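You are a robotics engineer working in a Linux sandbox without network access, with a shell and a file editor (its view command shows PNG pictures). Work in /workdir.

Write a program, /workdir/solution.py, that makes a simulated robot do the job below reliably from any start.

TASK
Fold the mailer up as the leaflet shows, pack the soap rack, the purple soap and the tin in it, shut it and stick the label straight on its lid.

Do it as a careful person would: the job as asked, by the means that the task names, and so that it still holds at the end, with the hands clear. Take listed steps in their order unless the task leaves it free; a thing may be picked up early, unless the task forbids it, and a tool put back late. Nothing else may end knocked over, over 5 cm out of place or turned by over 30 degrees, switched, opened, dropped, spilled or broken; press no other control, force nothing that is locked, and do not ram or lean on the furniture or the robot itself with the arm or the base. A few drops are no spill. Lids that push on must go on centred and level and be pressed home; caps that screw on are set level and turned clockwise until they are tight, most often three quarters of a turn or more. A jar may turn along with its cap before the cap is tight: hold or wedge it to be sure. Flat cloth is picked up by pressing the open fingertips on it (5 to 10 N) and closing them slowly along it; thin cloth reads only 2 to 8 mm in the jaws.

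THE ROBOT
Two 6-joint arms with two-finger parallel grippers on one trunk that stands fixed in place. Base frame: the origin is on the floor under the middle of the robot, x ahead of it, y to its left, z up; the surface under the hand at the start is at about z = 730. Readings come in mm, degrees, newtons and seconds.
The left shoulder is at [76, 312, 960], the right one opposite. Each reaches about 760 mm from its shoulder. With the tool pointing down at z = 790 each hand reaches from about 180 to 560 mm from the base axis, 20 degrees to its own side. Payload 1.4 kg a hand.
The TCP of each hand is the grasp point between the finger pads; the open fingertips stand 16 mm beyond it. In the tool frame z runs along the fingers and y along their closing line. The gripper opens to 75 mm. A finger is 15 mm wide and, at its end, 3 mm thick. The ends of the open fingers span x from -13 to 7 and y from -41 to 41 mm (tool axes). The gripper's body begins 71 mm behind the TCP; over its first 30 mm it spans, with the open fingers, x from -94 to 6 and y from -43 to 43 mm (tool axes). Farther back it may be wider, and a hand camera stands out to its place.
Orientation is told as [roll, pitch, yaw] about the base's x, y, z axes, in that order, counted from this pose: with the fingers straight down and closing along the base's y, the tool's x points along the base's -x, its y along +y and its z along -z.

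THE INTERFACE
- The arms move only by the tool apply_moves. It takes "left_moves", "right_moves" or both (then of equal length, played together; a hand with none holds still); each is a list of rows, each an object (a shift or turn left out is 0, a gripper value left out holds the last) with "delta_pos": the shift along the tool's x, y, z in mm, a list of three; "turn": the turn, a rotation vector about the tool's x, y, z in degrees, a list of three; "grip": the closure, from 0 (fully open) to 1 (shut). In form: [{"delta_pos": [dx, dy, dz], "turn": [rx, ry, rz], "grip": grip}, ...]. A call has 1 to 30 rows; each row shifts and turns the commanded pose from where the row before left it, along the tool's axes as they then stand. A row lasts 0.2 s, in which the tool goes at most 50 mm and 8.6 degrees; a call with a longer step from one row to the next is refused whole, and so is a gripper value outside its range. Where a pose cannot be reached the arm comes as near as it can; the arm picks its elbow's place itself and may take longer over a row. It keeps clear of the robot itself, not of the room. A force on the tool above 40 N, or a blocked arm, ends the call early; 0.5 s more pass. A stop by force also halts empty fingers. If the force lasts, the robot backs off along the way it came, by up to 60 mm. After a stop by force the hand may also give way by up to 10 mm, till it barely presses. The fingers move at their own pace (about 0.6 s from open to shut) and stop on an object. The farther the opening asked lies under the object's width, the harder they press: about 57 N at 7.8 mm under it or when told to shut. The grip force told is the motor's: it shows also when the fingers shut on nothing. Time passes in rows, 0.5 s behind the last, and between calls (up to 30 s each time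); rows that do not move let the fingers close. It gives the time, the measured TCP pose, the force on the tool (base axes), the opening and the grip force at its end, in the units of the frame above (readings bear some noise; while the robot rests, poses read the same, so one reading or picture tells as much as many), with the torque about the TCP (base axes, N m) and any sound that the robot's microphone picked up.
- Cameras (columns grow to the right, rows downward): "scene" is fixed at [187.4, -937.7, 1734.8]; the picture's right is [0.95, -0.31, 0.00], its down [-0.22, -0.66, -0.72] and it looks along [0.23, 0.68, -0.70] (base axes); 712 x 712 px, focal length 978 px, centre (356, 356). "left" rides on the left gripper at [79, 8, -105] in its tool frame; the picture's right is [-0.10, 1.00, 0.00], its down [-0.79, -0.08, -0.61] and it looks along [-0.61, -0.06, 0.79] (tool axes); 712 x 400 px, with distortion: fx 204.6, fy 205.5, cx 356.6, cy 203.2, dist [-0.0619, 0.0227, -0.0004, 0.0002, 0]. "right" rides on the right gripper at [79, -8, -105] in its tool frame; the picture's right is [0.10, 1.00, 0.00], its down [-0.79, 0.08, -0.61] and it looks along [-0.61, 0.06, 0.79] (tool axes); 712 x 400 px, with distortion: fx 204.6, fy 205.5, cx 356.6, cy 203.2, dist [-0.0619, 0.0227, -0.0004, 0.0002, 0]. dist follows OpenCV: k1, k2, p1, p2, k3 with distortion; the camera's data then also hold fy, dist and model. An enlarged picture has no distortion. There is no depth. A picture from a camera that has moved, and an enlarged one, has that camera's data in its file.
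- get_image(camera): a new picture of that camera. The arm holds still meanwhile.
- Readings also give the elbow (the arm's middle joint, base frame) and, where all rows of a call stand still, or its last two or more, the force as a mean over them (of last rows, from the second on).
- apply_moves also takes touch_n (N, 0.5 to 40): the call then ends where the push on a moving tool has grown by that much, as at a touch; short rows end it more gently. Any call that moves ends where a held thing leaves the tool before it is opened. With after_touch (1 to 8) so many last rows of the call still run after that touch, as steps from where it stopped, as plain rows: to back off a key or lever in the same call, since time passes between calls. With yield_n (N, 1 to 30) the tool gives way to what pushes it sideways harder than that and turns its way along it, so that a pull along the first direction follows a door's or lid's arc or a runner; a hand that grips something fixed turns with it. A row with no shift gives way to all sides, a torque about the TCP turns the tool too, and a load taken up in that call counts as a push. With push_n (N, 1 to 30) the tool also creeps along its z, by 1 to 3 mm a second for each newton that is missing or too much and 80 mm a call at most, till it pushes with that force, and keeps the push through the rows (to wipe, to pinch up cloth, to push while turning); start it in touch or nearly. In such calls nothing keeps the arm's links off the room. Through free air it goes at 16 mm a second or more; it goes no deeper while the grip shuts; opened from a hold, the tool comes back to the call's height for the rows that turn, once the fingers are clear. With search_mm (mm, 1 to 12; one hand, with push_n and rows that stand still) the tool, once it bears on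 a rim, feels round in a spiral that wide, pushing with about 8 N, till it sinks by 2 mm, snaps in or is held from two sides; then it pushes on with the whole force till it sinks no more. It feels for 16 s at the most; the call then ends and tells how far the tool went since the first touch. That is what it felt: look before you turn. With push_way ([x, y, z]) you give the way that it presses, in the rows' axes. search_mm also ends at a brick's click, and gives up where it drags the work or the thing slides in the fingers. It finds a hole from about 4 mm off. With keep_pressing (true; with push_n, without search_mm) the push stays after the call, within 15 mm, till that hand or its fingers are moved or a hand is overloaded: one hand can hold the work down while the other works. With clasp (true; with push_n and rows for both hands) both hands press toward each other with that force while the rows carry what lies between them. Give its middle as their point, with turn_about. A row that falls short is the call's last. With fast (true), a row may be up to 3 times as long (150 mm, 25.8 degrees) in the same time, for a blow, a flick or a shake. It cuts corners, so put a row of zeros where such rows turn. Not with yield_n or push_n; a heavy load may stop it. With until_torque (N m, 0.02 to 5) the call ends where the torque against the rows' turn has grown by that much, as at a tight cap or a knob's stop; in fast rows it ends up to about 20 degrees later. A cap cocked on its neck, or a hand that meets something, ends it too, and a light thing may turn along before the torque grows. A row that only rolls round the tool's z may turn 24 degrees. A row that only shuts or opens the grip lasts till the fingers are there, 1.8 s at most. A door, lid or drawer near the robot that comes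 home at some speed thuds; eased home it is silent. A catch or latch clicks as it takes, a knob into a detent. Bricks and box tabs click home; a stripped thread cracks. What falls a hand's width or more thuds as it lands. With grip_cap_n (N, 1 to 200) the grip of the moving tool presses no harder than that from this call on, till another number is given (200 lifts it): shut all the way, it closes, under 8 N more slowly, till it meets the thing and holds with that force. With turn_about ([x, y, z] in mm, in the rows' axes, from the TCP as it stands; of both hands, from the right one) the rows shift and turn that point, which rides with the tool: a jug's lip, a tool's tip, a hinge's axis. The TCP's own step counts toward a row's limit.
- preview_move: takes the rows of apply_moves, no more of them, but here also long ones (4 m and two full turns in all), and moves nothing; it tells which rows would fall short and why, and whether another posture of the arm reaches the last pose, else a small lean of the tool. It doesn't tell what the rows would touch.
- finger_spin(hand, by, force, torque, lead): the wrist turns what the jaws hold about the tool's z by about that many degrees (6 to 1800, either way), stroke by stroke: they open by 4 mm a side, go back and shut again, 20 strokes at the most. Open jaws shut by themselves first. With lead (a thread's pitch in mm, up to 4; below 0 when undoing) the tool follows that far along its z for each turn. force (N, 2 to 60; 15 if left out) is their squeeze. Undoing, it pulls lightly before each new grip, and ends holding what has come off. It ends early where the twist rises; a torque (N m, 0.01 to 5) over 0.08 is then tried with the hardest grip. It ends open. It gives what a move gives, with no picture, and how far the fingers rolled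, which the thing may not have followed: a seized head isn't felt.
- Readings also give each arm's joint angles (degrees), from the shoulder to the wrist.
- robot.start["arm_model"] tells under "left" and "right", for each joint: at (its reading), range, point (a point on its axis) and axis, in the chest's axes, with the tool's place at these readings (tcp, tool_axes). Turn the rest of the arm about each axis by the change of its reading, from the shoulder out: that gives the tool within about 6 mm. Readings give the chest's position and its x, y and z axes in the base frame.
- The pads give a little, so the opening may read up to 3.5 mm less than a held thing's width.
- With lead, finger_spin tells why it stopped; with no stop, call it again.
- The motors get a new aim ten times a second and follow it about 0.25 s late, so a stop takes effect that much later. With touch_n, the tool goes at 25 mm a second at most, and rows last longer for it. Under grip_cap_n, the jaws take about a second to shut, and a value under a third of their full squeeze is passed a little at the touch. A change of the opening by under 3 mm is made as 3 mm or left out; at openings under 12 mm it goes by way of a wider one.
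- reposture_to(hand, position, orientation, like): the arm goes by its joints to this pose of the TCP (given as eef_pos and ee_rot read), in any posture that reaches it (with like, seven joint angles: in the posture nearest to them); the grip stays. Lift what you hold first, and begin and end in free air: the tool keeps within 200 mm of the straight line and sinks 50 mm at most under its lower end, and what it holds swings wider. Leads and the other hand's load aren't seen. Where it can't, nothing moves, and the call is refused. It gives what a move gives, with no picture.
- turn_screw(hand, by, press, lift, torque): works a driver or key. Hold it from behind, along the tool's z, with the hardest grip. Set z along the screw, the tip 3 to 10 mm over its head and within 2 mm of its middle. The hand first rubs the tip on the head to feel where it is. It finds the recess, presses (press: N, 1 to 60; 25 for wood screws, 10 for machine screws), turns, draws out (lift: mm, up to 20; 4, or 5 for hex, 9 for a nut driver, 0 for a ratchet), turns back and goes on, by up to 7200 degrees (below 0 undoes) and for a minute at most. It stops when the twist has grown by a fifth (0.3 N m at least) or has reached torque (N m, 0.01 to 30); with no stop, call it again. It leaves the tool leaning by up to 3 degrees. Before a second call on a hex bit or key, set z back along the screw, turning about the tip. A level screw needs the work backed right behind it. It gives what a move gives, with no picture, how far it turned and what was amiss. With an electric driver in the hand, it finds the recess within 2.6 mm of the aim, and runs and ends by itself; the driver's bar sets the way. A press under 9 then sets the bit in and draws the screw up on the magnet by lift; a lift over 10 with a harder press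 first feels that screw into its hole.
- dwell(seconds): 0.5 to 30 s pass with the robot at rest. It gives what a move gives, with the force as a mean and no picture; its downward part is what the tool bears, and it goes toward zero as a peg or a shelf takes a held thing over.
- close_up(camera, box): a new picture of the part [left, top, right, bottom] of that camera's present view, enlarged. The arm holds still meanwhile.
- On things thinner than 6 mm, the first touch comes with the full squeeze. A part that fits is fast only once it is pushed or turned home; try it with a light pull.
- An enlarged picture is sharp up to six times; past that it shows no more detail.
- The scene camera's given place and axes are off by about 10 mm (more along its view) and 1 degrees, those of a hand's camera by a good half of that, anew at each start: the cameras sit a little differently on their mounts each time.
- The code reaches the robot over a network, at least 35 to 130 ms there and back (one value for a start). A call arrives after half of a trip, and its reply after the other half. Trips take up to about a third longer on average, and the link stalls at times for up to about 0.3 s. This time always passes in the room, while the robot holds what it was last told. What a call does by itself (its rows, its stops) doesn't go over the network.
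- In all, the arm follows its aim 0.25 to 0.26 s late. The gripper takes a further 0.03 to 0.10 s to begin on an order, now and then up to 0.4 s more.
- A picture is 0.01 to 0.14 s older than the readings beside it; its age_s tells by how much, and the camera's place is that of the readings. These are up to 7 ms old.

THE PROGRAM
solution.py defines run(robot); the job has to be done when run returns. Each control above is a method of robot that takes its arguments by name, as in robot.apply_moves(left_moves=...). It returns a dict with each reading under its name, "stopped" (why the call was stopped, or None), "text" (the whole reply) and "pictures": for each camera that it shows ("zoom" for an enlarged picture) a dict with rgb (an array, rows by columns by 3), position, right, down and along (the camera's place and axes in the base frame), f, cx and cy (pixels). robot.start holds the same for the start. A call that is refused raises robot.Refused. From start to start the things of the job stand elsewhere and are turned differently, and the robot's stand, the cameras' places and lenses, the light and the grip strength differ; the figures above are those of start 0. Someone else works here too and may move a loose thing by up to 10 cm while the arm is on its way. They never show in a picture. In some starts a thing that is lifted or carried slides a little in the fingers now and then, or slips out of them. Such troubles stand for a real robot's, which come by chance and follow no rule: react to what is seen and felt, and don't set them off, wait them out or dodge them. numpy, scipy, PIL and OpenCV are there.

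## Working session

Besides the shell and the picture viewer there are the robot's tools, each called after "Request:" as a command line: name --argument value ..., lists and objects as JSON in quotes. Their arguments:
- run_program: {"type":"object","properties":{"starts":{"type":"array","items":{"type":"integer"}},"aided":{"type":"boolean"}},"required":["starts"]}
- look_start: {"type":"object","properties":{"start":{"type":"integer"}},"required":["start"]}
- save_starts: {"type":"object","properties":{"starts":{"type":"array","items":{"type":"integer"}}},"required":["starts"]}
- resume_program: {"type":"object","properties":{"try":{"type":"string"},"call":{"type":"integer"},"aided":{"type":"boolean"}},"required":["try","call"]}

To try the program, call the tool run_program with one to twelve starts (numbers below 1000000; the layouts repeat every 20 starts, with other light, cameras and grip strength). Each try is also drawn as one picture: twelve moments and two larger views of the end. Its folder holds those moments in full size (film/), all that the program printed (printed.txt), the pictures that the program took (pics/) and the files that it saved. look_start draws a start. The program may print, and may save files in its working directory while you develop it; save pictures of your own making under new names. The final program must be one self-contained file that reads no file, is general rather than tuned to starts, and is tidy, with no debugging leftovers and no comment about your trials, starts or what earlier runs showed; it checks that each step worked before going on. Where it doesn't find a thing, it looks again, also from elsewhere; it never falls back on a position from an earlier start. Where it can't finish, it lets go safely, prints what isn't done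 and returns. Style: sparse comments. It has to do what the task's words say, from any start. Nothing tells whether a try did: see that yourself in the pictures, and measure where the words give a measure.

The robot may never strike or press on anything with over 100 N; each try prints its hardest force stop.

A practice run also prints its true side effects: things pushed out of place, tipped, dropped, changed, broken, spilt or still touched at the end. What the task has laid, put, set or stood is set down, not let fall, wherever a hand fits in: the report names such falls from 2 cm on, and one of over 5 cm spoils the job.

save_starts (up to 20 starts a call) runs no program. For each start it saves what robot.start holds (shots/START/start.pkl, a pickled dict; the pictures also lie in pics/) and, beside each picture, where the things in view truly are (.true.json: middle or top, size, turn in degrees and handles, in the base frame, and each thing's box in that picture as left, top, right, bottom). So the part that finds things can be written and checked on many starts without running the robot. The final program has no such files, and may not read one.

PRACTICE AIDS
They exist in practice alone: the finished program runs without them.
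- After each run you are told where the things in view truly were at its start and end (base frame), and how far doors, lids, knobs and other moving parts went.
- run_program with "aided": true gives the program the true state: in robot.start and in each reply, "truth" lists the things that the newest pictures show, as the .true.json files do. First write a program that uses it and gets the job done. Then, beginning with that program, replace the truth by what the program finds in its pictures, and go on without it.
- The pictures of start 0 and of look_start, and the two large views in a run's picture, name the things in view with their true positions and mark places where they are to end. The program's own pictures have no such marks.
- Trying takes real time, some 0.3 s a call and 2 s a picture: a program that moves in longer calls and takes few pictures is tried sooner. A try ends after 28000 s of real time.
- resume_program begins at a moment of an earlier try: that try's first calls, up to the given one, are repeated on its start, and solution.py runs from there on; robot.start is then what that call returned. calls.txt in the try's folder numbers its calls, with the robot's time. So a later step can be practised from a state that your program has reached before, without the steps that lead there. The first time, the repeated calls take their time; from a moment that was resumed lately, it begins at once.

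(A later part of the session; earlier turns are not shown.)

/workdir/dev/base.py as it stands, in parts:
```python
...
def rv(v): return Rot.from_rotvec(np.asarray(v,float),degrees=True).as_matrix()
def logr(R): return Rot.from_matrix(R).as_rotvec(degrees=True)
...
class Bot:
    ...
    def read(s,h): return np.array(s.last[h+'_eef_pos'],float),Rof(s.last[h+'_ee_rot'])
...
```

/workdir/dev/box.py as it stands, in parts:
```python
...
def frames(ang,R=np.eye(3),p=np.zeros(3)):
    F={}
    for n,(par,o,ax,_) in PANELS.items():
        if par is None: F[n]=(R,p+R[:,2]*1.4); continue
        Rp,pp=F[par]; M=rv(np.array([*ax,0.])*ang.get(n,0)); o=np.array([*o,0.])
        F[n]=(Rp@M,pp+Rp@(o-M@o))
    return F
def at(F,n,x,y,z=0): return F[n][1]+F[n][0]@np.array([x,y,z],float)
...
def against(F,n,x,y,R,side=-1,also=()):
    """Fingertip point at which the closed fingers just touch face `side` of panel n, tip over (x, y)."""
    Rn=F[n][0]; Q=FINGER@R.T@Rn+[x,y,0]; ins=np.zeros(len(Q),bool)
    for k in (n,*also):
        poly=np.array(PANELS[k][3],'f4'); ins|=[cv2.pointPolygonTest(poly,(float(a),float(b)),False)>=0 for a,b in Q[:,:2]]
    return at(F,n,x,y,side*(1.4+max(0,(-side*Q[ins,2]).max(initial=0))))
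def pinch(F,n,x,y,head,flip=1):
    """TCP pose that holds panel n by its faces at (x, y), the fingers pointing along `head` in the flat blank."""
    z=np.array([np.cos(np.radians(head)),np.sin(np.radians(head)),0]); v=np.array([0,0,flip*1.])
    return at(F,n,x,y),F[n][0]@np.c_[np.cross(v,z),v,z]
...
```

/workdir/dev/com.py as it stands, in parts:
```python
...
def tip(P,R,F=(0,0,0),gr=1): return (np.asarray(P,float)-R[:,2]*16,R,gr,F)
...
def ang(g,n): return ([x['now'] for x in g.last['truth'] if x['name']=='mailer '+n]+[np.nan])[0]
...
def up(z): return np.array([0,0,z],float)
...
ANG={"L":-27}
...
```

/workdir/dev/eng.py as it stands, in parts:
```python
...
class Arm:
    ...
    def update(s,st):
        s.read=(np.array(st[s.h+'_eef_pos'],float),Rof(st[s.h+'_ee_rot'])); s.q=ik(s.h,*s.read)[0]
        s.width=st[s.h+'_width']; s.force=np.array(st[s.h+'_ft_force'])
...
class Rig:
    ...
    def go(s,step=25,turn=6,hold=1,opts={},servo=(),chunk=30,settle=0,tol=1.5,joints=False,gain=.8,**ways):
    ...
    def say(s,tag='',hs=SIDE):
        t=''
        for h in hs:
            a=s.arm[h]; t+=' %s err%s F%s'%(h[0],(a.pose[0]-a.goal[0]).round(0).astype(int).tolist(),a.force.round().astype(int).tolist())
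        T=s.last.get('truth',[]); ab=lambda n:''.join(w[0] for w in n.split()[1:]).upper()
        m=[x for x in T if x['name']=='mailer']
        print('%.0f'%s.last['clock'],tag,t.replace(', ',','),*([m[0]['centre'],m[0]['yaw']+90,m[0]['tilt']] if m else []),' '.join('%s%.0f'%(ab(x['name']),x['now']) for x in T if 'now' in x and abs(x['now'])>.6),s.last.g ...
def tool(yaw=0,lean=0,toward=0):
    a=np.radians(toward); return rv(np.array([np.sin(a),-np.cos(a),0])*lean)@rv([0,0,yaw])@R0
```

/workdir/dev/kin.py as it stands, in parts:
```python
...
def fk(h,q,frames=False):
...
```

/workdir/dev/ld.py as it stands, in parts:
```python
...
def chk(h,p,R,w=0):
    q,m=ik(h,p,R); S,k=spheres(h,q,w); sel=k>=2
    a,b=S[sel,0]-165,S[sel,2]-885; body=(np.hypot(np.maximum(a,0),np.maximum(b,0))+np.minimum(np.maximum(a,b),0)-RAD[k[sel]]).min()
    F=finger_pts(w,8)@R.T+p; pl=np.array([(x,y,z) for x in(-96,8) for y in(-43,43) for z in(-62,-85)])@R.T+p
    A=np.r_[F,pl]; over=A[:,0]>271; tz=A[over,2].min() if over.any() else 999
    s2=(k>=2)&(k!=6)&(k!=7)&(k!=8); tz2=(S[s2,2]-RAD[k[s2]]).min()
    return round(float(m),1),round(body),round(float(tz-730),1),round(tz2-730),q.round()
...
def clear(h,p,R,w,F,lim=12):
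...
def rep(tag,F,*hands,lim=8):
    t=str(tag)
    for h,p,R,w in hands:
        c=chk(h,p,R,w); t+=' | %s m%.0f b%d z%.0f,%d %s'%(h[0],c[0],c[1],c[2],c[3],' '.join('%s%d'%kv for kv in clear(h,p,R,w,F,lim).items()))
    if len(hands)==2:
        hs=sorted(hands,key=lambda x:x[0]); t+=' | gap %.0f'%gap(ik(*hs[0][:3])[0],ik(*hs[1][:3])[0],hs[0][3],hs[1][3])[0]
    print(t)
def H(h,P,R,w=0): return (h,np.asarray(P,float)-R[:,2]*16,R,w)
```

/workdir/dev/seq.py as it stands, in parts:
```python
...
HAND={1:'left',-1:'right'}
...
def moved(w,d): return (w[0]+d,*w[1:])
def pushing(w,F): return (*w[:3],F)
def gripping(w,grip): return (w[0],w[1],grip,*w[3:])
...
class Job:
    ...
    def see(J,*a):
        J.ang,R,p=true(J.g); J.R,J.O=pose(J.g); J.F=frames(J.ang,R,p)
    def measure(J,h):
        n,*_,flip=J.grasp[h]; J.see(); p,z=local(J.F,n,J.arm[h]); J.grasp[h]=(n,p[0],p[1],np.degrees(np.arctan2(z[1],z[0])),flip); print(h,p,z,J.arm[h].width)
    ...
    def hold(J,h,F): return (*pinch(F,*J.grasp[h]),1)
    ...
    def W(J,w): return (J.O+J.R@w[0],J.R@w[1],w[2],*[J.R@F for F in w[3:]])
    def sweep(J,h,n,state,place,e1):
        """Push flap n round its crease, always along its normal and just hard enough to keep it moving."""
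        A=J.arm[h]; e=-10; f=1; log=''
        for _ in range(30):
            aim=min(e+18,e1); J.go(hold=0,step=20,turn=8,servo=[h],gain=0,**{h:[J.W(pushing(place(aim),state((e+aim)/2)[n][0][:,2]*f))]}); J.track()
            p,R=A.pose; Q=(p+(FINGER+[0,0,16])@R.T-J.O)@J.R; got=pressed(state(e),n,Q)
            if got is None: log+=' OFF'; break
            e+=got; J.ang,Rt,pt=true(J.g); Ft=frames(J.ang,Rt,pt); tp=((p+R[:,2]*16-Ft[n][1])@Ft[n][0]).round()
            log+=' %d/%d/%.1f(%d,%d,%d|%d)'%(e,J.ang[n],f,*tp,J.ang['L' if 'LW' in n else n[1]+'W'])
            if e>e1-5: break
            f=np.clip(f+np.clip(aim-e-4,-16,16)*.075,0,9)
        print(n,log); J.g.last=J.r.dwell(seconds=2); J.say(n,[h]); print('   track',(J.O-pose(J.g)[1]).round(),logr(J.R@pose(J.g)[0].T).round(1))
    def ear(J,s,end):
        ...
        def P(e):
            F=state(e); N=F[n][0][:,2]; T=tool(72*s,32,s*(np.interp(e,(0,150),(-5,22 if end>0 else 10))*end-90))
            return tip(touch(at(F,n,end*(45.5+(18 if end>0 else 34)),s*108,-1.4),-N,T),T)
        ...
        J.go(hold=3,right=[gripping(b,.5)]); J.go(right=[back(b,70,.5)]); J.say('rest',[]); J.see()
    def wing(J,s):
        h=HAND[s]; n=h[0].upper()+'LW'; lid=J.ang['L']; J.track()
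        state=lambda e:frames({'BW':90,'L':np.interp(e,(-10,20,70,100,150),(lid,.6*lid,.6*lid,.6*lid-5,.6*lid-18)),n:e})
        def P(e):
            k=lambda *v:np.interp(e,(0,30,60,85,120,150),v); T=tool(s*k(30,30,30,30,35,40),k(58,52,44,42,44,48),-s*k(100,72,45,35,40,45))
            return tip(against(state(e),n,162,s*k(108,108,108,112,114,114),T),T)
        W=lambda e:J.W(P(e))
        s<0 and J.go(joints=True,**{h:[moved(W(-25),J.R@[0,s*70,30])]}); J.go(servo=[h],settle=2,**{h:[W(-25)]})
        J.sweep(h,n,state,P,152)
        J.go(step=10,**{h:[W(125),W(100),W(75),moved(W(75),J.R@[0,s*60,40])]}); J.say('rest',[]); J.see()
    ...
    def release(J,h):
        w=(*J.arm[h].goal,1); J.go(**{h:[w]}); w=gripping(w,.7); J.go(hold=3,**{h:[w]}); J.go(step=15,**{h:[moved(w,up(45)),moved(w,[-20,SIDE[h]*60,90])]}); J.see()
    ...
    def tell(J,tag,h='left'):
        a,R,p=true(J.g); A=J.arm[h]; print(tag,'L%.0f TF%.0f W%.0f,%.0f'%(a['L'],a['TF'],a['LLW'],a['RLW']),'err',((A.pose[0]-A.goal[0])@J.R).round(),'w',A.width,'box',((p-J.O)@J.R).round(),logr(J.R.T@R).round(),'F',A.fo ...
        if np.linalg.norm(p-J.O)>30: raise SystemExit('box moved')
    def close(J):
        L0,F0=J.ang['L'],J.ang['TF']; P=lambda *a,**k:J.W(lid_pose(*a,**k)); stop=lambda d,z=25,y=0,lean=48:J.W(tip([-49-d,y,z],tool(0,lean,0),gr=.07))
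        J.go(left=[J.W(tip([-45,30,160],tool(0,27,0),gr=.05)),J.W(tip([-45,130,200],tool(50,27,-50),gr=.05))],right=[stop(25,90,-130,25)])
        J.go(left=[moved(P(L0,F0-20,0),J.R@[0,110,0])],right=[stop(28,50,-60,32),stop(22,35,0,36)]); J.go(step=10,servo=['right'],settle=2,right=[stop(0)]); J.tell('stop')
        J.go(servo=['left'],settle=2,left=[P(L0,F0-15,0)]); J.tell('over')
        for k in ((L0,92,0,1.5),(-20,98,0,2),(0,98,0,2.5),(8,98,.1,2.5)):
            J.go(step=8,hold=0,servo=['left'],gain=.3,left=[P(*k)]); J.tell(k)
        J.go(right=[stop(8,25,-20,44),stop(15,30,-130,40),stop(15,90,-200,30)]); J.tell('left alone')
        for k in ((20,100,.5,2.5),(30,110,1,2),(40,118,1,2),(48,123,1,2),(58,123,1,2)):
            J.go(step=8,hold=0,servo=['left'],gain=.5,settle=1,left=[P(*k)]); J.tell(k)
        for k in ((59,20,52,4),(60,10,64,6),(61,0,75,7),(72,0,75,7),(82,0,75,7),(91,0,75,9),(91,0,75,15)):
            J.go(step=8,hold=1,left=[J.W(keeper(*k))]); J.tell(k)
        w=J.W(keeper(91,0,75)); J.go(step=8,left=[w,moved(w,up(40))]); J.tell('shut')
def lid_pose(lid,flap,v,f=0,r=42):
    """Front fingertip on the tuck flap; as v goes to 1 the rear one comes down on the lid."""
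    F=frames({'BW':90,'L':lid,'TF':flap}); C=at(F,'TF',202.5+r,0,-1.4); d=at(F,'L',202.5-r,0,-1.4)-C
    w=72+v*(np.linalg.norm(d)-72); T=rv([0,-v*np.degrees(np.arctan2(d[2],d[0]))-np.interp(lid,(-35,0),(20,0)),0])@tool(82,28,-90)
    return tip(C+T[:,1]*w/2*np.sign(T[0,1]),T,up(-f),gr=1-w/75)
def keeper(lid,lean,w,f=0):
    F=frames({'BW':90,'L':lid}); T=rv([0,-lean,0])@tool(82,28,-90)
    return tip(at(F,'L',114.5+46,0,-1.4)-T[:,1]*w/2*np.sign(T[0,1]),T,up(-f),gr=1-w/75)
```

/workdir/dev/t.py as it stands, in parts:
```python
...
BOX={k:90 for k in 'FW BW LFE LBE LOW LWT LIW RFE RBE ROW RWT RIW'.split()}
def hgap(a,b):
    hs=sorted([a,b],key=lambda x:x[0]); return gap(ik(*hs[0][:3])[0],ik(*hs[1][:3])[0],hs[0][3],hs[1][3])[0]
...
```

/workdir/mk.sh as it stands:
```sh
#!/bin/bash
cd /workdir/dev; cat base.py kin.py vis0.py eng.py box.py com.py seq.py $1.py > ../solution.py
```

```bash
cd /workdir && cat > dev/t2.py <<'EOF'
exec(open('/workdir/dev/t.py').read().split('def test')[0])
exec('def lid_pose'+open('/workdir/dev/seq.py').read().split('def lid_pose')[1])
O=np.array([394,43,730.]); R=rv([0,0,-14]); Wd=lambda w:(O+R@w[0],R@w[1],75*(1-w[2]))
A={**BOX,'LLW':82,'RLW':82}; res=[]
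for yaw in (-60,-45,-30,30,45,60,75):
 for lean,tw in ((45,40),(55,40),(45,60),(55,60),(60,70),(45,20)):
  for z in (30,45):
    T=tool(yaw,lean,tw); P=against(frames(A),'FW',-45.5-z,0,T); o=('right',*Wd(tip(P,T))); c=chk(*o); v=[(c[0],'r'),(c[1],'b'),(c[3],'t'),(25+(P[0]+47)*2,'x')]; gs=[]
    for lid,flap,u in ((-37,82,0),(0,100,0),(10,100,.1),(30,110,1),(48,123,1)):
      F=frames({**A,'L':lid,'TF':flap},R,O); hd=('left',*Wd(lid_pose(lid,flap,u))); g=hgap(hd,o); gs.append(round(g))
      if lid<20: v+=[(g-15,'g')]+[(x+8,k) for k,x in clear(*o,F,30).items() if k in ('TF','RLW','L')]
    res.append((min(v),yaw,lean,tw,z,P.round(),gs))
res.sort(key=lambda x:-x[0][0]); [print(x) for x in res[:8]]
EOF
python3 dev/t2.py
```

```text
((np.float64(22.270365361887173), 'x'), 75, 55, 40, 45, array([-48.,   0.,  46.]), [111, 59, 46, 31, 7])
((np.float64(21.79876021730105), 'x'), 75, 45, 20, 30, array([-49.,   0.,  31.]), [113, 59, 45, 27, -8])
((np.float64(21.798760217301037), 'x'), 75, 45, 20, 45, array([-49.,   0.,  46.]), [105, 56, 43, 20, -10])
((21, 'b'), 75, 55, 40, 30, array([-48.,   0.,  31.]), [118, 63, 49, 31, 7])
((np.float64(20.964256545782476), 'x'), 60, 55, 40, 30, array([-49.,   0.,  31.]), [108, 53, 40, 18, 7])
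((np.float64(20.81230946160027), 'g'), 60, 55, 40, 45, array([-49.,   0.,  46.]), [103, 50, 36, 18, 8])
((np.float64(17.95420912914043), 'g'), 75, 55, 60, 45, array([-49.,   0.,  46.]), [95, 44, 33, 17, 7])
((17, 'TF'), 75, 55, 60, 30, array([-49.,   0.,  31.]), [99, 44, 32, 16, 8])
```

```bash
cd /workdir && python3 - <<'EOF'
s=open('dev/seq.py').read()
s=s.replace("stop=lambda d,z=25,y=0,lean=48:J.W(tip([-49-d,y,z],tool(0,lean,0),gr=.07))","stop=lambda d,z=45,y=0:J.W(tip([-49-d,y,z],tool(75,55,40)))")
s=s.replace("right=[stop(25,90,-130,25)])","right=[stop(20,75,-130)])")
s=s.replace("right=[stop(28,50,-60,32),stop(22,35,0,36)])","right=[stop(15,45,-20)])")
s=s.replace("J.go(right=[stop(8,25,-20,44),stop(15,30,-130,40),stop(15,90,-200,30)])","J.go(right=[stop(15,45,-20),stop(20,75,-160)])")
s=s.replace("(8,98,.1,2.5))","(14,98,.2,2.5))").replace("((20,100,.5,2.5)","((22,102,.6,2.5)")
open('dev/seq.py','w').write(s)
s=open('dev/t2.py').read().split("A={**BOX")[0]
s+='''F=frames({**BOX,'LLW':78,'RLW':82,'L':-37,'TF':82},R,O)
def line(h,a,b,n=5):
    for u in np.linspace(0,1,n)[1:]:
        rep(round(u,2),F,(h,a[0]+(b[0]-a[0])*u,a[1]@rv(logr(a[1].T@b[1])*u),a[2]+(b[2]-a[2])*u),lim=15)
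stop=lambda d,z=45,y=0:Wd(tip([-49-d,y,z],tool(75,55,40)))
W=[(*fk('right',[24,-6,139,4,88,68]),0),stop(20,75,-130),stop(15,45,-20),stop(0),stop(15,45,-20),stop(20,75,-160)]
for a,b in zip(W,W[1:]): line('right',a,b,3)
'''
open('dev/t2.py','w').write(s)
EOF
./mk.sh e39; python3 dev/t2.py
```

```text
0.5 | r m25 b6 z118,134 
1.0 | r m16 b4 z69,85 
0.5 | r m28 b13 z54,70 
1.0 | r m42 b11 z39,55 
0.5 | r m45 b18 z39,55 FW8
1.0 | r m48 b26 z39,55 FW1
0.5 | r m45 b18 z39,55 FW8
1.0 | r m42 b11 z39,55 
0.5 | r m25 b11 z54,70 
1.0 | r m9 b-3 z69,85 
```

```bash
cd /workdir && sed -i 's/right=\[stop(20,75,-130)\])/right=[stop(5,70,-135)])/; s/right=\[stop(15,45,-20)\])/right=[stop(10,50,-70),stop(10,45,-10)])/; s/J.go(right=\[stop(15,45,-20),stop(20,75,-160)\])/J.go(right=[stop(10,45,-10),stop(10,50,-70),stop(0,70,-150)])/' dev/seq.py && ./mk.sh e39
```

```text
(no output)
```

Request:
resume_program --try "045_start1" --call 311 --aided true

```text
start 1: the program ran to its end; ended at 518 s after 19 calls; force stops 0; side effects: sp box lid is still touched; sp box flap is still touched; sp box left dust is still touched; picture: runs/052_start1/film.png
truly, at the start (base frame, mm): mailer middle [452.0, -55.0, 731.0], turned -89.0 degrees; soap rack middle [564.0, 272.0, 750.0], turned -83.0 degrees; mailer inside top [456.0, -55.0, 733.0], turned -89.0 degrees; purple soap middle [397.0, 243.0, 750.0], turned -76.0 degrees; tin middle [480.0, 258.0, 750.0], turned -90.0 degrees; label middle [453.0, -390.0, 806.0], turned -90.0 degrees; mailer right front ear middle [375.0, -157.0, 731.0], turned to -0.0 degrees (shut 90.0, open 0.0); mailer front wall middle [372.0, -57.0, 731.0], turned to -0.0 degrees (shut 90.0, open 0.0); mailer right outer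 wall middle [454.0, -173.0, 731.0], turned to -0.0 degrees (shut 90.0, open 0.0); mailer right wall top middle [455.0, -211.0, 731.0], turned to -0.0 degrees (shut 90.0, open 0.0); mailer left front ear middle [371.0, 43.0, 731.0], turned to -0.0 degrees (shut 90.0, open 0.0); mailer right inner wall middle [456.0, -248.0, 731.0], turned to -0.0 degrees (shut 90.0, open 0.0); mailer right back ear middle [532.0, -154.0, 731.0], turned to 0.0 degrees (shut 90.0, open 0.0); mailer back wall middle [532.0, -54.0, 731.0], turned to -0.0 degrees (shut 90.0, open 0.0); mailer left outer wall middle [449.0, 63.0, 731.0], turned to -0.0 degrees (shut 90.0, open 0.0); mailer left wall top middle [449.0, 100.0, 731.0], turned to 0.0 degrees (shut 90.0, open 0.0)
truly, at the end (base frame, mm): mailer middle [364.0, 52.0, 732.0], turned -107.0 degrees; soap rack middle [368.0, 50.0, 741.0], turned -17.0 degrees; mailer inside top [368.0, 50.0, 733.0], turned -107.0 degrees; purple soap middle [369.0, 49.0, 757.0], turned -17.0 degrees; tin middle [367.0, 53.0, 774.0], turned -26.0 degrees; label middle [453.0, -390.0, 806.0], turned -90.0 degrees; mailer tuck flap middle [397.0, 42.0, 892.0], turned to 91.5 degrees (shut 90.0, open 0.0); mailer lid middle [416.0, 36.0, 843.0], turned to -14.4 degrees (shut 90.0, open 0.0); mailer left lid wing middle [416.0, 117.0, 848.0], turned to 77.6 degrees (shut 90.0, open 0.0); mailer right lid wing middle [371.0, -29.0, 848.0], turned to 81.7 degrees (shut 90.0, open 0.0); mailer right wall top middle [341.0, -25.0, 800.0], turned to 94.6 degrees (shut 90.0, open 0.0); mailer right outer wall middle [340.0, -28.0, 766.0], turned to 89.6 degrees (shut 90.0, open 0.0); mailer right inner wall middle [342.0, -21.0, 766.0], turned to 84.8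 degrees (shut 90.0, open 0.0); mailer back wall middle [407.0, 38.0, 766.0], turned to 91.1 degrees (shut 90.0, open 0.0); mailer left wall top middle [388.0, 128.0, 801.0], turned to 88.4 degrees (shut 90.0, open 0.0); mailer left inner wall middle [387.0, 125.0, 767.0], turned to 91.0 degrees (shut 90.0, open 0.0)
truly, parts that move: mailer right front ear turns from 90 (shut) to 0 (open) degrees: -0 at the start, -0 to -0 on the way, -0 at the end; mailer front wall turns from 90 (shut) to 0 (open) degrees: -0 at the start, -0 to 89.8 on the way, 89.8 at the end; mailer right outer wall turns from 90 (shut) to 0 (open) degrees: -0 at the start, -0 to 89.6 on the way, 89.6 at the end; mailer right wall top turns from 90 (shut) to 0 (open) degrees: -0 at the start, -0 to 94.6 on the way, 94.6 at the end; mailer left front ear turns from 90 (shut) to 0 (open) degrees: -0 at the start, -0 to 89.4 on the way, 89.4 at the end; mailer right inner wall turns from 90 (shut) to 0 (open) degrees: -0 at the start, -0 to 84.8 on the way, 84.8 at the end; mailer right back ear turns from 90 (shut) to 0 (open) degrees: 0 at the start, 0 to 0 on the way, 0 at the end; mailer back wall turns from 90 (shut) to 0 (open) degrees: -0 at the start, -0 to 91.1 on the way, 91.1 at the end
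{'L': -36.9, 'FW': 89.6, 'LWT': 88.4, 'RWT': 94.6, 'RLW': 81.8, 'LLW': 77.6, 'TF': 81.6, 'BW': 89.3, 'LFE': 89.4, 'LIW': 91.0, 'RIW': 84.8}
stop L-37 TF82 W78,82 err [0. 0. 0.] w 71.6 box [ 0.  0. -0.] [0. 0. 0.] F [-8.  1. -1.]
over L-37 TF82 W78,82 err [-0.  0. -1.] w 71.6 box [ 0.  0. -0.] [0. 0. 0.] F [ 9. -3.  1.]
(-36.9, 92, 0, 1.5) L-35 TF97 W78,82 err [-2.  1. -2.] w 71.3 box [ 0.  0. -0.] [0. 0. 0.] F [ 8. -3.  1.]
(-20, 98, 0, 2) L-21 TF100 W78,82 err [ 2.  1. -1.] w 71.3 box [ 0.  0. -0.] [0. 0. 0.] F [-6.  1.  1.]
(0, 98, 0, 2.5) L-9 TF109 W78,82 err [ 1.  2. -4.] w 71.6 box [ 0.  0. -0.] [0. 0. 0.] F [-8.  2.  1.]
(14, 98, 0.2, 2.5) L-10 TF86 W78,82 err [ 1.  3. -5.] w 68.7 box [0. 0. 1.] [0. 0. 0.] F [1. 0. 3.]
left alone L-14 TF86 W78,82 err [-3.  3. -6.] w 68.4 box [-9. -0. -0.] [0. 0. 0.] F [1. 0. 2.]
STOP stopped in row 3 (left hand): the held thing left the tool; 
(22, 102, 0.6, 2.5) L-15 TF86 W78,82 err [ 1.  1. -1.] w 61.5 box [-19.   0.  -0.] [ 0.  0. -3.] F [-2.  1.  3.]
(30, 110, 1, 2) L-14 TF92 W78,82 err [ 1. -0.  5.] w 60.0 box [-31.   1.   1.] [ 0.  0. -3.] F [-7.  3.  5.]
box moved
```

```bash
cd /workdir
python3 - <<'EOF'
s=open('dev/seq.py').read()
a=s.index('    def close(J)'); b=s.index('def keeper')
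s=s[:a]+'''    def close(J):
        L0,F0=J.ang['L'],J.ang['TF']; P=lambda *a,**k:J.W(lid_pose(*a,**k))
        J.go(left=[J.W(tip([-45,30,160],tool(0,27,0),gr=.05)),J.W(tip([-45,130,200],tool(50,27,-50),gr=.05)),moved(P(L0,F0-20,48,20,1),J.R@[0,110,0])])
        J.go(servo=['left'],settle=2,left=[P(L0,F0-15,48,20,1)]); J.tell('over')
        for k in ((L0,92,48,20,1,1.5),(-24,104,48,8,1,2.5),(-17,120,46,0,1,4),(-17,120,46,0,0,4),(0,116,46,0,0,4),(15,116,45,0,0,4),(30,118,44,5,0,4),(42,124,42,12,0,4),(50,127,41,18,0,4),(58,127,40,22,0,4)):
            J.go(step=8,hold=1,servo=['left'],gain=.4,left=[P(*k)]); J.tell(k)
        for k in ((59,16,52,5),(60,8,64,6),(61,0,75,7),(72,0,75,7),(82,0,75,7),(91,0,75,9),(91,0,75,15)):
            J.go(step=8,hold=1,left=[J.W(keeper(*k))]); J.tell(k)
        w=J.W(keeper(91,0,75)); J.go(step=8,left=[w,moved(w,up(40))]); J.tell('shut')
def lid_pose(lid,flap,r,tilt,wide=0,f=0):
    """Front fingertip on the tuck flap r from its crease, the rear one behind the lid."""
    F=frames({'BW':90,'L':lid,'TF':flap}); C=at(F,'TF',202.5+r,0,-1.4); ridge=at(F,'L',203.5,0,-1.4)-C; M=rv([0,-tilt,0]); u,n=M[:,0],F['L'][0][:,2]
    w=72 if wide else max(ridge@u,ridge@n/(u@n)); return tip(C+u*w/2,M@tool(82,28,-90),up(-f),gr=1-w/75)
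'''+s[b:]
open('dev/seq.py','w').write(s)
s=open('dev/t2.py').read().split("F=frames")[0]
s+='''A={**BOX,'LLW':85,'RLW':85}
for k in ((-37,92,48,20,1,1.5),(-24,104,48,8,1,2.5),(-17,120,46,0,1,4),(-17,120,46,0,0,4),(0,116,46,0,0,4),(15,116,45,0,0,4),(30,118,44,5,0,4),(42,124,42,12,0,4),(50,127,41,18,0,4),(58,127,40,22,0,4)):
    F=frames({**A,'L':k[0],'TF':k[1]},R,O); w=lid_pose(*k); t=w[0]+w[1][:,2]*16; d=w[1][:,1]*75*(1-w[2])/2; rep('%s %s %s'%(k[:2],(t-d).round(),(t+d).round()),F,('left',*Wd(w)),lim=10)
for k in ((59,16,52,5),(60,8,64,6),(61,0,75,7),(91,0,75,7)):
    w=keeper(*k); t=w[0]+w[1][:,2]*16; d=w[1][:,1]*75*(1-w[2])/2; rep('%s %s %s'%(k[:2],(t-d).round(),(t+d).round()),frames({**A,'L':k[0],'TF':110 if k[0]<80 else 90},R,O),('left',*Wd(w)),lim=10)
'''
open('dev/t2.py','w').write(s)
EOF
./mk.sh e39; python3 dev/t2.py
```

```text
(-37, 92) [126.  -4. 196.] [ 61.   4. 167.] | l m30 b262 z165,231 TF-3
(-24, 104) [105.  -4. 173.] [ 35.   4. 158.] | l m30 b248 z156,218 TF-4
(-17, 120) [ 98.  -4. 148.] [ 26.   4. 143.] | l m28 b245 z142,198 TF-4
(-17, 120) [ 73.  -3. 147.] [ 26.   3. 144.] | l m30 b244 z142,198 L-3 TF-10
(0, 116) [ 47.  -3. 141.] [  4.   3. 138.] | l m29 b222 z136,191 L-19 TF-20
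(15, 116) [ 32.  -3. 128.] [-12.   3. 125.] | l m29 b205 z124,179 L0 TF-23
(30, 118) [ 22.  -3. 115.] [-23.   3. 109.] | l m28 b188 z107,164 L0 TF-26 LLW8
(42, 124) [ 16.  -3. 106.] [-24.   3.  94.] | l m28 b179 z92,151 L0 TF-31 LLW3
(50, 127) [ 13.  -3. 100.] [-25.   3.  85.] | l m28 b161 z83,142 L0 TF-31 LLW1
(58, 127) [11. -3. 94.] [-26.   3.  76.] | l m28 b145 z74,133 L0 TF-32 LLW1
(59, 16) [ 7.  0. 95.] [-42.   6.  78.] | l m28 b154 z76,137 FW6 L-42 TF2
(60, 8) [ 6. -0. 95.] [-56.   8.  82.] | l m29 b153 z80,140 L-1
(61, 0) [ 6.  0. 94.] [-68.   9.  89.] | l m29 b150 z88,143 L-1
(91, 0) [-1.  0. 71.] [-75.   9.  66.] | l m29 b143 z64,121 L-1
```

Request:
resume_program --try "045_start1" --call 311 --aided true

```text
start 1: the program ran to its end; ended at 519 s after 18 calls; force stops 0; side effects: sp box lid is still touched; sp box flap is still touched; picture: runs/053_start1/film.png
truly, at the start (base frame, mm): mailer middle [452.0, -55.0, 731.0], turned -89.0 degrees; soap rack middle [564.0, 272.0, 750.0], turned -83.0 degrees; mailer inside top [456.0, -55.0, 733.0], turned -89.0 degrees; purple soap middle [397.0, 243.0, 750.0], turned -76.0 degrees; tin middle [480.0, 258.0, 750.0], turned -90.0 degrees; label middle [453.0, -390.0, 806.0], turned -90.0 degrees; mailer right front ear middle [375.0, -157.0, 731.0], turned to -0.0 degrees (shut 90.0, open 0.0); mailer front wall middle [372.0, -57.0, 731.0], turned to -0.0 degrees (shut 90.0, open 0.0); mailer right outer wall middle [454.0, -173.0, 731.0], turned to -0.0 degrees (shut 90.0, open 0.0); mailer right wall top middle [455.0, -211.0, 731.0], turned to -0.0 degrees (shut 90.0, open 0.0); mailer left front ear middle [371.0, 43.0, 731.0], turned to -0.0 degrees (shut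 90.0, open 0.0); mailer right inner wall middle [456.0, -248.0, 731.0], turned to -0.0 degrees (shut 90.0, open 0.0); mailer right back ear middle [532.0, -154.0, 731.0], turned to 0.0 degrees (shut 90.0, open 0.0); mailer back wall middle [532.0, -54.0, 731.0], turned to -0.0 degrees (shut 90.0, open 0.0); mailer left outer wall middle [449.0, 63.0, 731.0], turned to -0.0 degrees (shut 90.0, open 0.0); mailer left wall top middle [449.0, 100.0, 731.0], turned to 0.0 degrees (shut 90.0, open 0.0)
truly, at the end (base frame, mm): mailer middle [364.0, 52.0, 731.0], turned -112.0 degrees; soap rack middle [368.0, 50.0, 741.0], turned -22.0 degrees; mailer inside top [368.0, 51.0, 733.0], turned -112.0 degrees; purple soap middle [369.0, 49.0, 757.0], turned -21.0 degrees; tin middle [367.0, 52.0, 774.0], turned -31.0 degrees; label middle [453.0, -390.0, 806.0], turned -90.0 degrees; mailer lid middle [397.0, 39.0, 844.0], turned to 9.7 degrees (shut 90.0, open 0.0); mailer tuck flap middle [363.0, 52.0, 874.0], turned to 103.3 degrees (shut 90.0, open 0.0); mailer left lid wing middle [404.0, 119.0, 838.0], turned to 77.9 degrees (shut 90.0, open 0.0); mailer left wall top middle [394.0, 127.0, 800.0], turned to 94.7 degrees (shut 90.0, open 0.0); mailer back wall middle [406.0, 36.0, 766.0], turned to 91.1 degrees (shut 90.0, open 0.0); mailer front wall middle [322.0, 69.0, 766.0], turned to 89.6 degrees (shut 90.0, open 0.0); mailer left inner wall middle [392.0, 123.0, 766.0], turned to 84.7 degrees (shut 90.0, open 0.0); mailer left outer wall middle [395.0, 130.0, 766.0], turned to 89.6 degrees (shut 90.0, open 0.0); mailer right lid wing middle [347.0, -22.0, 838.0], turned to 81.7 degrees (shut 90.0, open 0.0); mailer left front ear middle [370.0, 136.0, 764.0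], turned to 89.4 degrees (shut 90.0, open 0.0)
truly, parts that move: mailer right front ear turns from 90 (shut) to 0 (open) degrees: -0 at the start, -0 to -0 on the way, -0 at the end; mailer front wall turns from 90 (shut) to 0 (open) degrees: -0 at the start, -0 to 89.6 on the way, 89.6 at the end; mailer right outer wall turns from 90 (shut) to 0 (open) degrees: -0 at the start, -0 to 89.6 on the way, 89.6 at the end; mailer right wall top turns from 90 (shut) to 0 (open) degrees: -0 at the start, -0 to 94.6 on the way, 94.6 at the end; mailer left front ear turns from 90 (shut) to 0 (open) degrees: -0 at the start, -0 to 89.4 on the way, 89.4 at the end; mailer right inner wall turns from 90 (shut) to 0 (open) degrees: -0 at the start, -0 to 84.8 on the way, 84.8 at the end; mailer right back ear turns from 90 (shut) to 0 (open) degrees: 0 at the start, 0 to 0 on the way, 0 at the end; mailer back wall turns from 90 (shut) to 0 (open) degrees: -0 at the start, -0 to 91.1 on the way, 91.1 at the end
{'L': -36.9, 'FW': 89.6, 'LWT': 88.4, 'RWT': 94.6, 'RLW': 81.8, 'LLW': 77.6, 'TF': 81.6, 'BW': 89.3, 'LFE': 89.4, 'LIW': 91.0, 'RIW': 84.8}
over L-37 TF82 W78,82 err [1. 1. 0.] w 71.6 box [ 0.  0. -0.] [0. 0. 0.] F [ 8. -4.  1.]
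(-36.9, 92, 48, 20, 1, 1.5) L-35 TF98 W78,82 err [-1.  1. -4.] w 71.6 box [ 0.  0. -0.] [0. 0. 0.] F [ 9. -2.  1.]
(-24, 104, 48, 8, 1, 2.5) L-22 TF111 W78,82 err [ 1.  2. -4.] w 71.3 box [ 0.  0. -0.] [0. 0. 0.] F [-9.  2.  0.]
(-17, 120, 46, 0, 1, 4) L-18 TF131 W78,82 err [-3.  5. -8.] w 71.6 box [ 0.  0. -0.] [0. 0. 0.] F [-9.  2.  2.]
(-17, 120, 46, 0, 0, 4) L-20 TF131 W78,82 err [ 1.  2. -6.] w 46.7 box [ 0.  0. -0.] [0. 0. 0.] F [10. -2.  2.]
(0, 116, 46, 0, 0, 4) L-4 TF125 W78,82 err [ 1.  2. -2.] w 43.5 box [ 0.  0. -0.] [0. 0. 0.] F [ 9. -1.  0.]
(15, 116, 45, 0, 0, 4) L9 TF124 W78,82 err [ 1.  2. -0.] w 43.8 box [ 0.  0. -0.] [0. 0. 0.] F [ 8. -0.  1.]
(30, 118, 44, 5, 0, 4) L15 TF128 W78,82 err [6. 2. 6.] w 43.8 box [ 0.  0. -0.] [0. 0. 0.] F [ 7. -0.  3.]
(42, 124, 42, 12, 0, 4) L16 TF141 W78,82 err [-0. -1.  5.] w 41.5 box [-15.  -1.  -0.] [ 0.  0. -5.] F [ 5. -0.  4.]
(50, 127, 41, 18, 0, 4) L17 TF143 W78,82 err [-0. -1. 11.] w 40.9 box [-17.  -0.  -0.] [ 0.  0. -7.] F [ 4. -0.  9.]
(58, 127, 40, 22, 0, 4) L18 TF146 W78,82 err [ 2. -1. 20.] w 41.2 box [-19.  -1.   1.] [ 0.  0. -9.] F [-1.  2. 18.]
(59, 16, 52, 5) L17 TF128 W78,82 err [ 7. -2. 10.] w 52.2 box [-17.  -0.   1.] [ 0.  0. -8.] F [-6. -0. 10.]
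(60, 8, 64, 6) L15 TF99 W78,82 err [ 6.  3. -4.] w 64.7 box [-24.   1.   1.] [ 0.  0. -7.] F [-5.  1.  3.]
(61, 0, 75, 7) L10 TF103 W78,82 err [  4.   6. -10.] w 74.8 box [-31.   1.  -0.] [ 0.  0. -8.] F [-5.  0.  3.]
box moved
```

```bash
cd /workdir
cat > dev/t3.py <<'EOF'
exec(open('/workdir/dev/t.py').read().split('def test')[0])
O=np.array([394,43,730.]); R=rv([0,0,-14]); lid=-37
for s in (1,-1):
    h=HAND[s]; n=h[0].upper()+'LW'
    o=('left',*pinch(frames(BOX,R,O),'FW',-102,42,-45,1),2.8) if s<0 else ('right',*pinch(frames(BOX,R,O),'FW',-104,-42,45,-1),2.8)
    for e in (50,85,120,150,165):
        k=lambda *v:np.interp(e,(0,30,60,85,120,150),v); T=tool(s*k(30,30,30,30,35,40),k(58,52,44,42,44,48),-s*k(100,72,45,35,40,45))
        A={**BOX,'L':np.interp(e,(-10,20,70,100,150),(lid,.6*lid,.6*lid,.6*lid-5,.6*lid-18)),n:e,'TF':82}
        P=against(frames(A),n,162,s*k(108,108,108,112,114,114),T); rep(e,frames(A,R,O),H(h,O+R@P,R@T),o,lim=10)
EOF
python3 dev/t3.py
```

```text
50 | l m47 b167 z120,175 LLW0 | r m47 b120 z44,70 RWT8 RIW9 | gap 132
85 | l m54 b132 z127,188 LLW0 | r m47 b120 z44,70 RWT8 RIW9 | gap 100
120 | l m56 b139 z129,192 LLW0 | r m47 b120 z44,70 RWT8 RIW9 | gap 81
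150 | l m57 b155 z119,172 LLW0 | r m47 b120 z44,70 RWT8 RIW9 | gap 65
165 | l m57 b159 z113,166 L10 TF6 LLW0 | r m47 b120 z44,70 RWT8 RIW9 | gap 56
50 | r m37 b102 z120,175 RLW0 | l m38 b151 z42,68 LWT7 LIW7 | gap 132
85 | r m42 b91 z127,188 RLW0 | l m38 b151 z42,68 LWT7 LIW7 | gap 100
120 | r m36 b109 z129,192 RLW0 | l m38 b151 z42,68 LWT7 LIW7 | gap 81
150 | r m32 b129 z119,172 RLW0 | l m38 b151 z42,68 LWT7 LIW7 | gap 66
165 | r m32 b135 z113,166 L10 TF6 RLW0 | l m38 b151 z42,68 LWT7 LIW7 | gap 57
```

```bash
cd /workdir && python3 - <<'EOF'
s=open('dev/seq.py').read()
s=s.replace("def sweep(J,h,n,state,place,e1):","def sweep(J,h,n,state,place,e1,e=-10,wait=2):").replace("A=J.arm[h]; e=-10; f=1; log=''","A=J.arm[h]; f=1; log=''").replace("J.r.dwell(seconds=2); J.say(n,[h])","J.r.dwell(seconds=wait); J.say(n,[h])")
s=s.replace("def wing(J,s):","def wing(J,s,e1=160,e0=-25):")
s=s.replace("""        s<0 and J.go(joints=True,**{h:[moved(W(-25),J.R@[0,s*70,30])]}); J.go(servo=[h],settle=2,**{h:[W(-25)]})
        J.sweep(h,n,state,P,152)""","""        (s<0 or e0>0) and J.go(joints=True,**{h:[moved(W(e0),J.R@[0,s*70,30])]}); J.go(servo=[h],settle=2,**{h:[W(e0)]})
        J.sweep(h,n,state,P,e1,e0+15,5)""")
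s=s.replace("J.go(left=[J.W(tip([-45,30,160],tool(0,27,0),gr=.05)),J.W(tip([-45,130,200]","J.go(left=[J.W(tip([-45,130,200]")
open('dev/seq.py','w').write(s)
EOF
cat > dev/e41.py <<'EOF'
def run(robot):
    J=Job(robot); ANG.update(L=-37,TF=82,BW=89.3); J.see()
    try:
        J.go(left=[J.W(tip([-45,30,160],tool(0,27,0))),J.W(tip([-20,170,170],tool(30,44,-45)))])
        J.grasp['right']=('FW',-104,-42,45,-1); w=J.hold('right',J.F)
        J.go(joints=True,right=[moved(gripping(w,.7),J.R@[0,-40,70])]); J.go(step=12,servo=['right'],settle=2,right=[moved(gripping(w,.7),J.R@[0,-10,35]),gripping(w,.7)]); J.go(hold=4,servo=['right'],right=[w]); J.measure('right'); J.go(right=[pushing(w,(0,0,-9))]); J.holder='right'
        J.wing(1,160,50); J.release('right'); J.go(right=[moved(J.Rr.goal+(1,),[20,-100,0])]); J.close()
    except SystemExit as e: print(e)
EOF
./mk.sh e41
```

```text
(no output)
```

Request:
resume_program --try "045_start1" --call 311 --aided true

```text
start 1: the program ran to its end; ended at 556 s after 39 calls; force stops 0; side effects: sp box lid is still touched; sp box flap is still touched; picture: runs/054_start1/film.png
truly, at the start (base frame, mm): mailer middle [452.0, -55.0, 731.0], turned -89.0 degrees; soap rack middle [564.0, 272.0, 750.0], turned -83.0 degrees; mailer inside top [456.0, -55.0, 733.0], turned -89.0 degrees; purple soap middle [397.0, 243.0, 750.0], turned -76.0 degrees; tin middle [480.0, 258.0, 750.0], turned -90.0 degrees; label middle [453.0, -390.0, 806.0], turned -90.0 degrees; mailer right front ear middle [375.0, -157.0, 731.0], turned to -0.0 degrees (shut 90.0, open 0.0); mailer front wall middle [372.0, -57.0, 731.0], turned to -0.0 degrees (shut 90.0, open 0.0); mailer right outer wall middle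 [454.0, -173.0, 731.0], turned to -0.0 degrees (shut 90.0, open 0.0); mailer right wall top middle [455.0, -211.0, 731.0], turned to -0.0 degrees (shut 90.0, open 0.0); mailer left front ear middle [371.0, 43.0, 731.0], turned to -0.0 degrees (shut 90.0, open 0.0); mailer right inner wall middle [456.0, -248.0, 731.0], turned to -0.0 degrees (shut 90.0, open 0.0); mailer right back ear middle [532.0, -154.0, 731.0], turned to 0.0 degrees (shut 90.0, open 0.0); mailer back wall middle [532.0, -54.0, 731.0], turned to -0.0 degrees (shut 90.0, open 0.0); mailer left outer wall middle [449.0, 63.0, 731.0], turned to -0.0 degrees (shut 90.0, open 0.0); mailer left wall top middle [449.0, 100.0, 731.0], turned to 0.0 degrees (shut 90.0, open 0.0)
truly, at the end (base frame, mm): mailer middle [367.0, 55.0, 732.0], turned -115.0 degrees; soap rack middle [372.0, 52.0, 741.0], turned -25.0 degrees; mailer inside top [371.0, 53.0, 733.0], turned -115.0 degrees; purple soap middle [373.0, 50.0, 758.0], turned -24.0 degrees; tin middle [372.0, 53.0, 775.0], turned -34.0 degrees; label middle [453.0, -390.0, 806.0], turned -90.0 degrees; mailer lid middle [399.0, 40.0, 843.0], turned to 13.9 degrees (shut 90.0, open 0.0); mailer tuck flap middle [365.0, 56.0, 871.0], turned to 103.6 degrees (shut 90.0, open 0.0); mailer left lid wing middle [408.0, 115.0, 836.0], turned to 90.0 degrees (shut 90.0, open 0.0); mailer left wall top middle [402.0, 127.0, 801.0], turned to 88.4 degrees (shut 90.0, open 0.0); mailer back wall middle [408.0, 36.0, 766.0], turned to 90.5 degrees (shut 90.0, open 0.0); mailer front wall middle [326.0, 74.0, 767.0], turned to 89.8 degrees (shut 90.0, open 0.0); mailer left inner wall middle [400.0, 124.0, 768.0], turned to 91.0 degrees (shut 90.0, open 0.0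); mailer right lid wing middle [346.0, -18.0, 836.0], turned to 81.9 degrees (shut 90.0, open 0.0); mailer left outer wall middle [403.0, 131.0, 767.0], turned to 89.6 degrees (shut 90.0, open 0.0); mailer left front ear middle [378.0, 138.0, 765.0], turned to 89.4 degrees (shut 90.0, open 0.0)
truly, parts that move: mailer right front ear turns from 90 (shut) to 0 (open) degrees: -0 at the start, -0 to -0 on the way, -0 at the end; mailer front wall turns from 90 (shut) to 0 (open) degrees: -0 at the start, -0 to 89.8 on the way, 89.8 at the end; mailer right outer wall turns from 90 (shut) to 0 (open) degrees: -0 at the start, -0 to 89.6 on the way, 89.6 at the end; mailer right wall top turns from 90 (shut) to 0 (open) degrees: -0 at the start, -0 to 95.4 on the way, 94.8 at the end; mailer left front ear turns from 90 (shut) to 0 (open) degrees: -0 at the start, -0 to 89.4 on the way, 89.4 at the end; mailer right inner wall turns from 90 (shut) to 0 (open) degrees: -0 at the start, -0 to 84.9 on the way, 84.9 at the end; mailer right back ear turns from 90 (shut) to 0 (open) degrees: 0 at the start, 0 to 0 on the way, 0 at the end; mailer back wall turns from 90 (shut) to 0 (open) degrees: -0 at the start, -0 to 91.1 on the way, 90.5 at the end
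right [-104.9  -40.    -1.1] [0.7  0.71 0.  ] 2.6
LLW  94/92/1.0(150,128,-4|-36) 109/105/0.0(156,119,-4|-36) 126/121/0.0(158,115,-3|-36) 146/140/0.0(162,112,-1|-37) 159/152/0.0(161,112,-2|-42)
520 LLW  l err[2,5,1] F[-6,4,2] [395.0, 42.0, 731.0] -14.0 0 LLW154 FW90 L-42 TF82 RWT94 RIW85 ROW90 LWT88 BW89 LIW91 LOW90 
   track [-2. -1.  0.] [ 0.   0.  -0.3]
525 rest  [395.0, 42.0, 732.0] -14.0 0 FW90 RWT94 RIW85 ROW90 BW89 LLW91 RLW82 LFE89 LIW91 LWT88 L-37 
over L-37 TF82 W91,82 err [0. 1. 1.] w 71.0 box [ 0.  0. -0.] [0. 0. 0.] F [ 8. -4.  1.]
(-36.8, 92, 48, 20, 1, 1.5) L-35 TF99 W91,82 err [-2.  1. -4.] w 71.0 box [ 0.  0. -0.] [0. 0. 0.] F [ 8. -3.  1.]
(-24, 104, 48, 8, 1, 2.5) L-22 TF111 W91,82 err [-0.  3. -5.] w 70.8 box [ 0.  0. -0.] [0. 0. 0.] F [-9.  2. -0.]
(-17, 120, 46, 0, 1, 4) L-20 TF132 W91,82 err [-2.  5. -9.] w 71.0 box [ 0.  0. -0.] [0. 0. 0.] F [-9.  2.  2.]
(-17, 120, 46, 0, 0, 4) L-19 TF130 W91,82 err [ 0.  3. -6.] w 47.0 box [ 0.  0. -0.] [0. 0. 0.] F [10. -2.  2.]
(0, 116, 46, 0, 0, 4) L-3 TF124 W91,82 err [ 0.  2. -2.] w 43.2 box [ 0.  0. -0.] [0. 0. 0.] F [ 8. -1.  1.]
(15, 116, 45, 0, 0, 4) L10 TF123 W91,82 err [1. 1. 0.] w 43.2 box [ 0.  0. -0.] [0. 0. 0.] F [ 8. -1.  1.]
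(30, 118, 44, 5, 0, 4) L23 TF123 W91,84 err [0. 1. 4.] w 43.5 box [-1. -0. -0.] [0. 0. 0.] F [ 6. -1.  2.]
(42, 124, 42, 12, 0, 4) L24 TF133 W91,85 err [3. 0. 7.] w 42.9 box [-2. -0. -0.] [0. 0. 0.] F [6. 0. 2.]
(50, 127, 41, 18, 0, 4) L25 TF139 W91,85 err [ 3. -2. 10.] w 40.0 box [-6. -1.  1.] [ 0.  0. -3.] F [ 5. -1.  6.]
(58, 127, 40, 22, 0, 4) L26 TF140 W94,86 err [ 4. -3. 16.] w 39.7 box [-7. -2.  1.] [ 0.  0. -5.] F [ 2.  2. 12.]
(59, 16, 52, 5) L24 TF129 W91,85 err [11. -2.  5.] w 52.2 box [-8.  0. -0.] [ 0.  0. -7.] F [-3. -2.  5.]
(60, 8, 64, 6) L16 TF96 W90,82 err [ 9.  1. -2.] w 64.4 box [-19.   2.   1.] [  0.   0. -10.] F [-4. -0.  4.]
(61, 0, 75, 7) L12 TF102 W90,82 err [ 5.  5. -9.] w 75.1 box [-29.   5.  -0.] [  0.   0. -11.] F [-6. -0.  3.]
(72, 0, 75, 7) L14 TF104 W90,82 err [ 8.  3. -3.] w 75.1 box [-31.   5.   1.] [  0.   0. -11.] F [ 3.  1. 10.]
box moved
```

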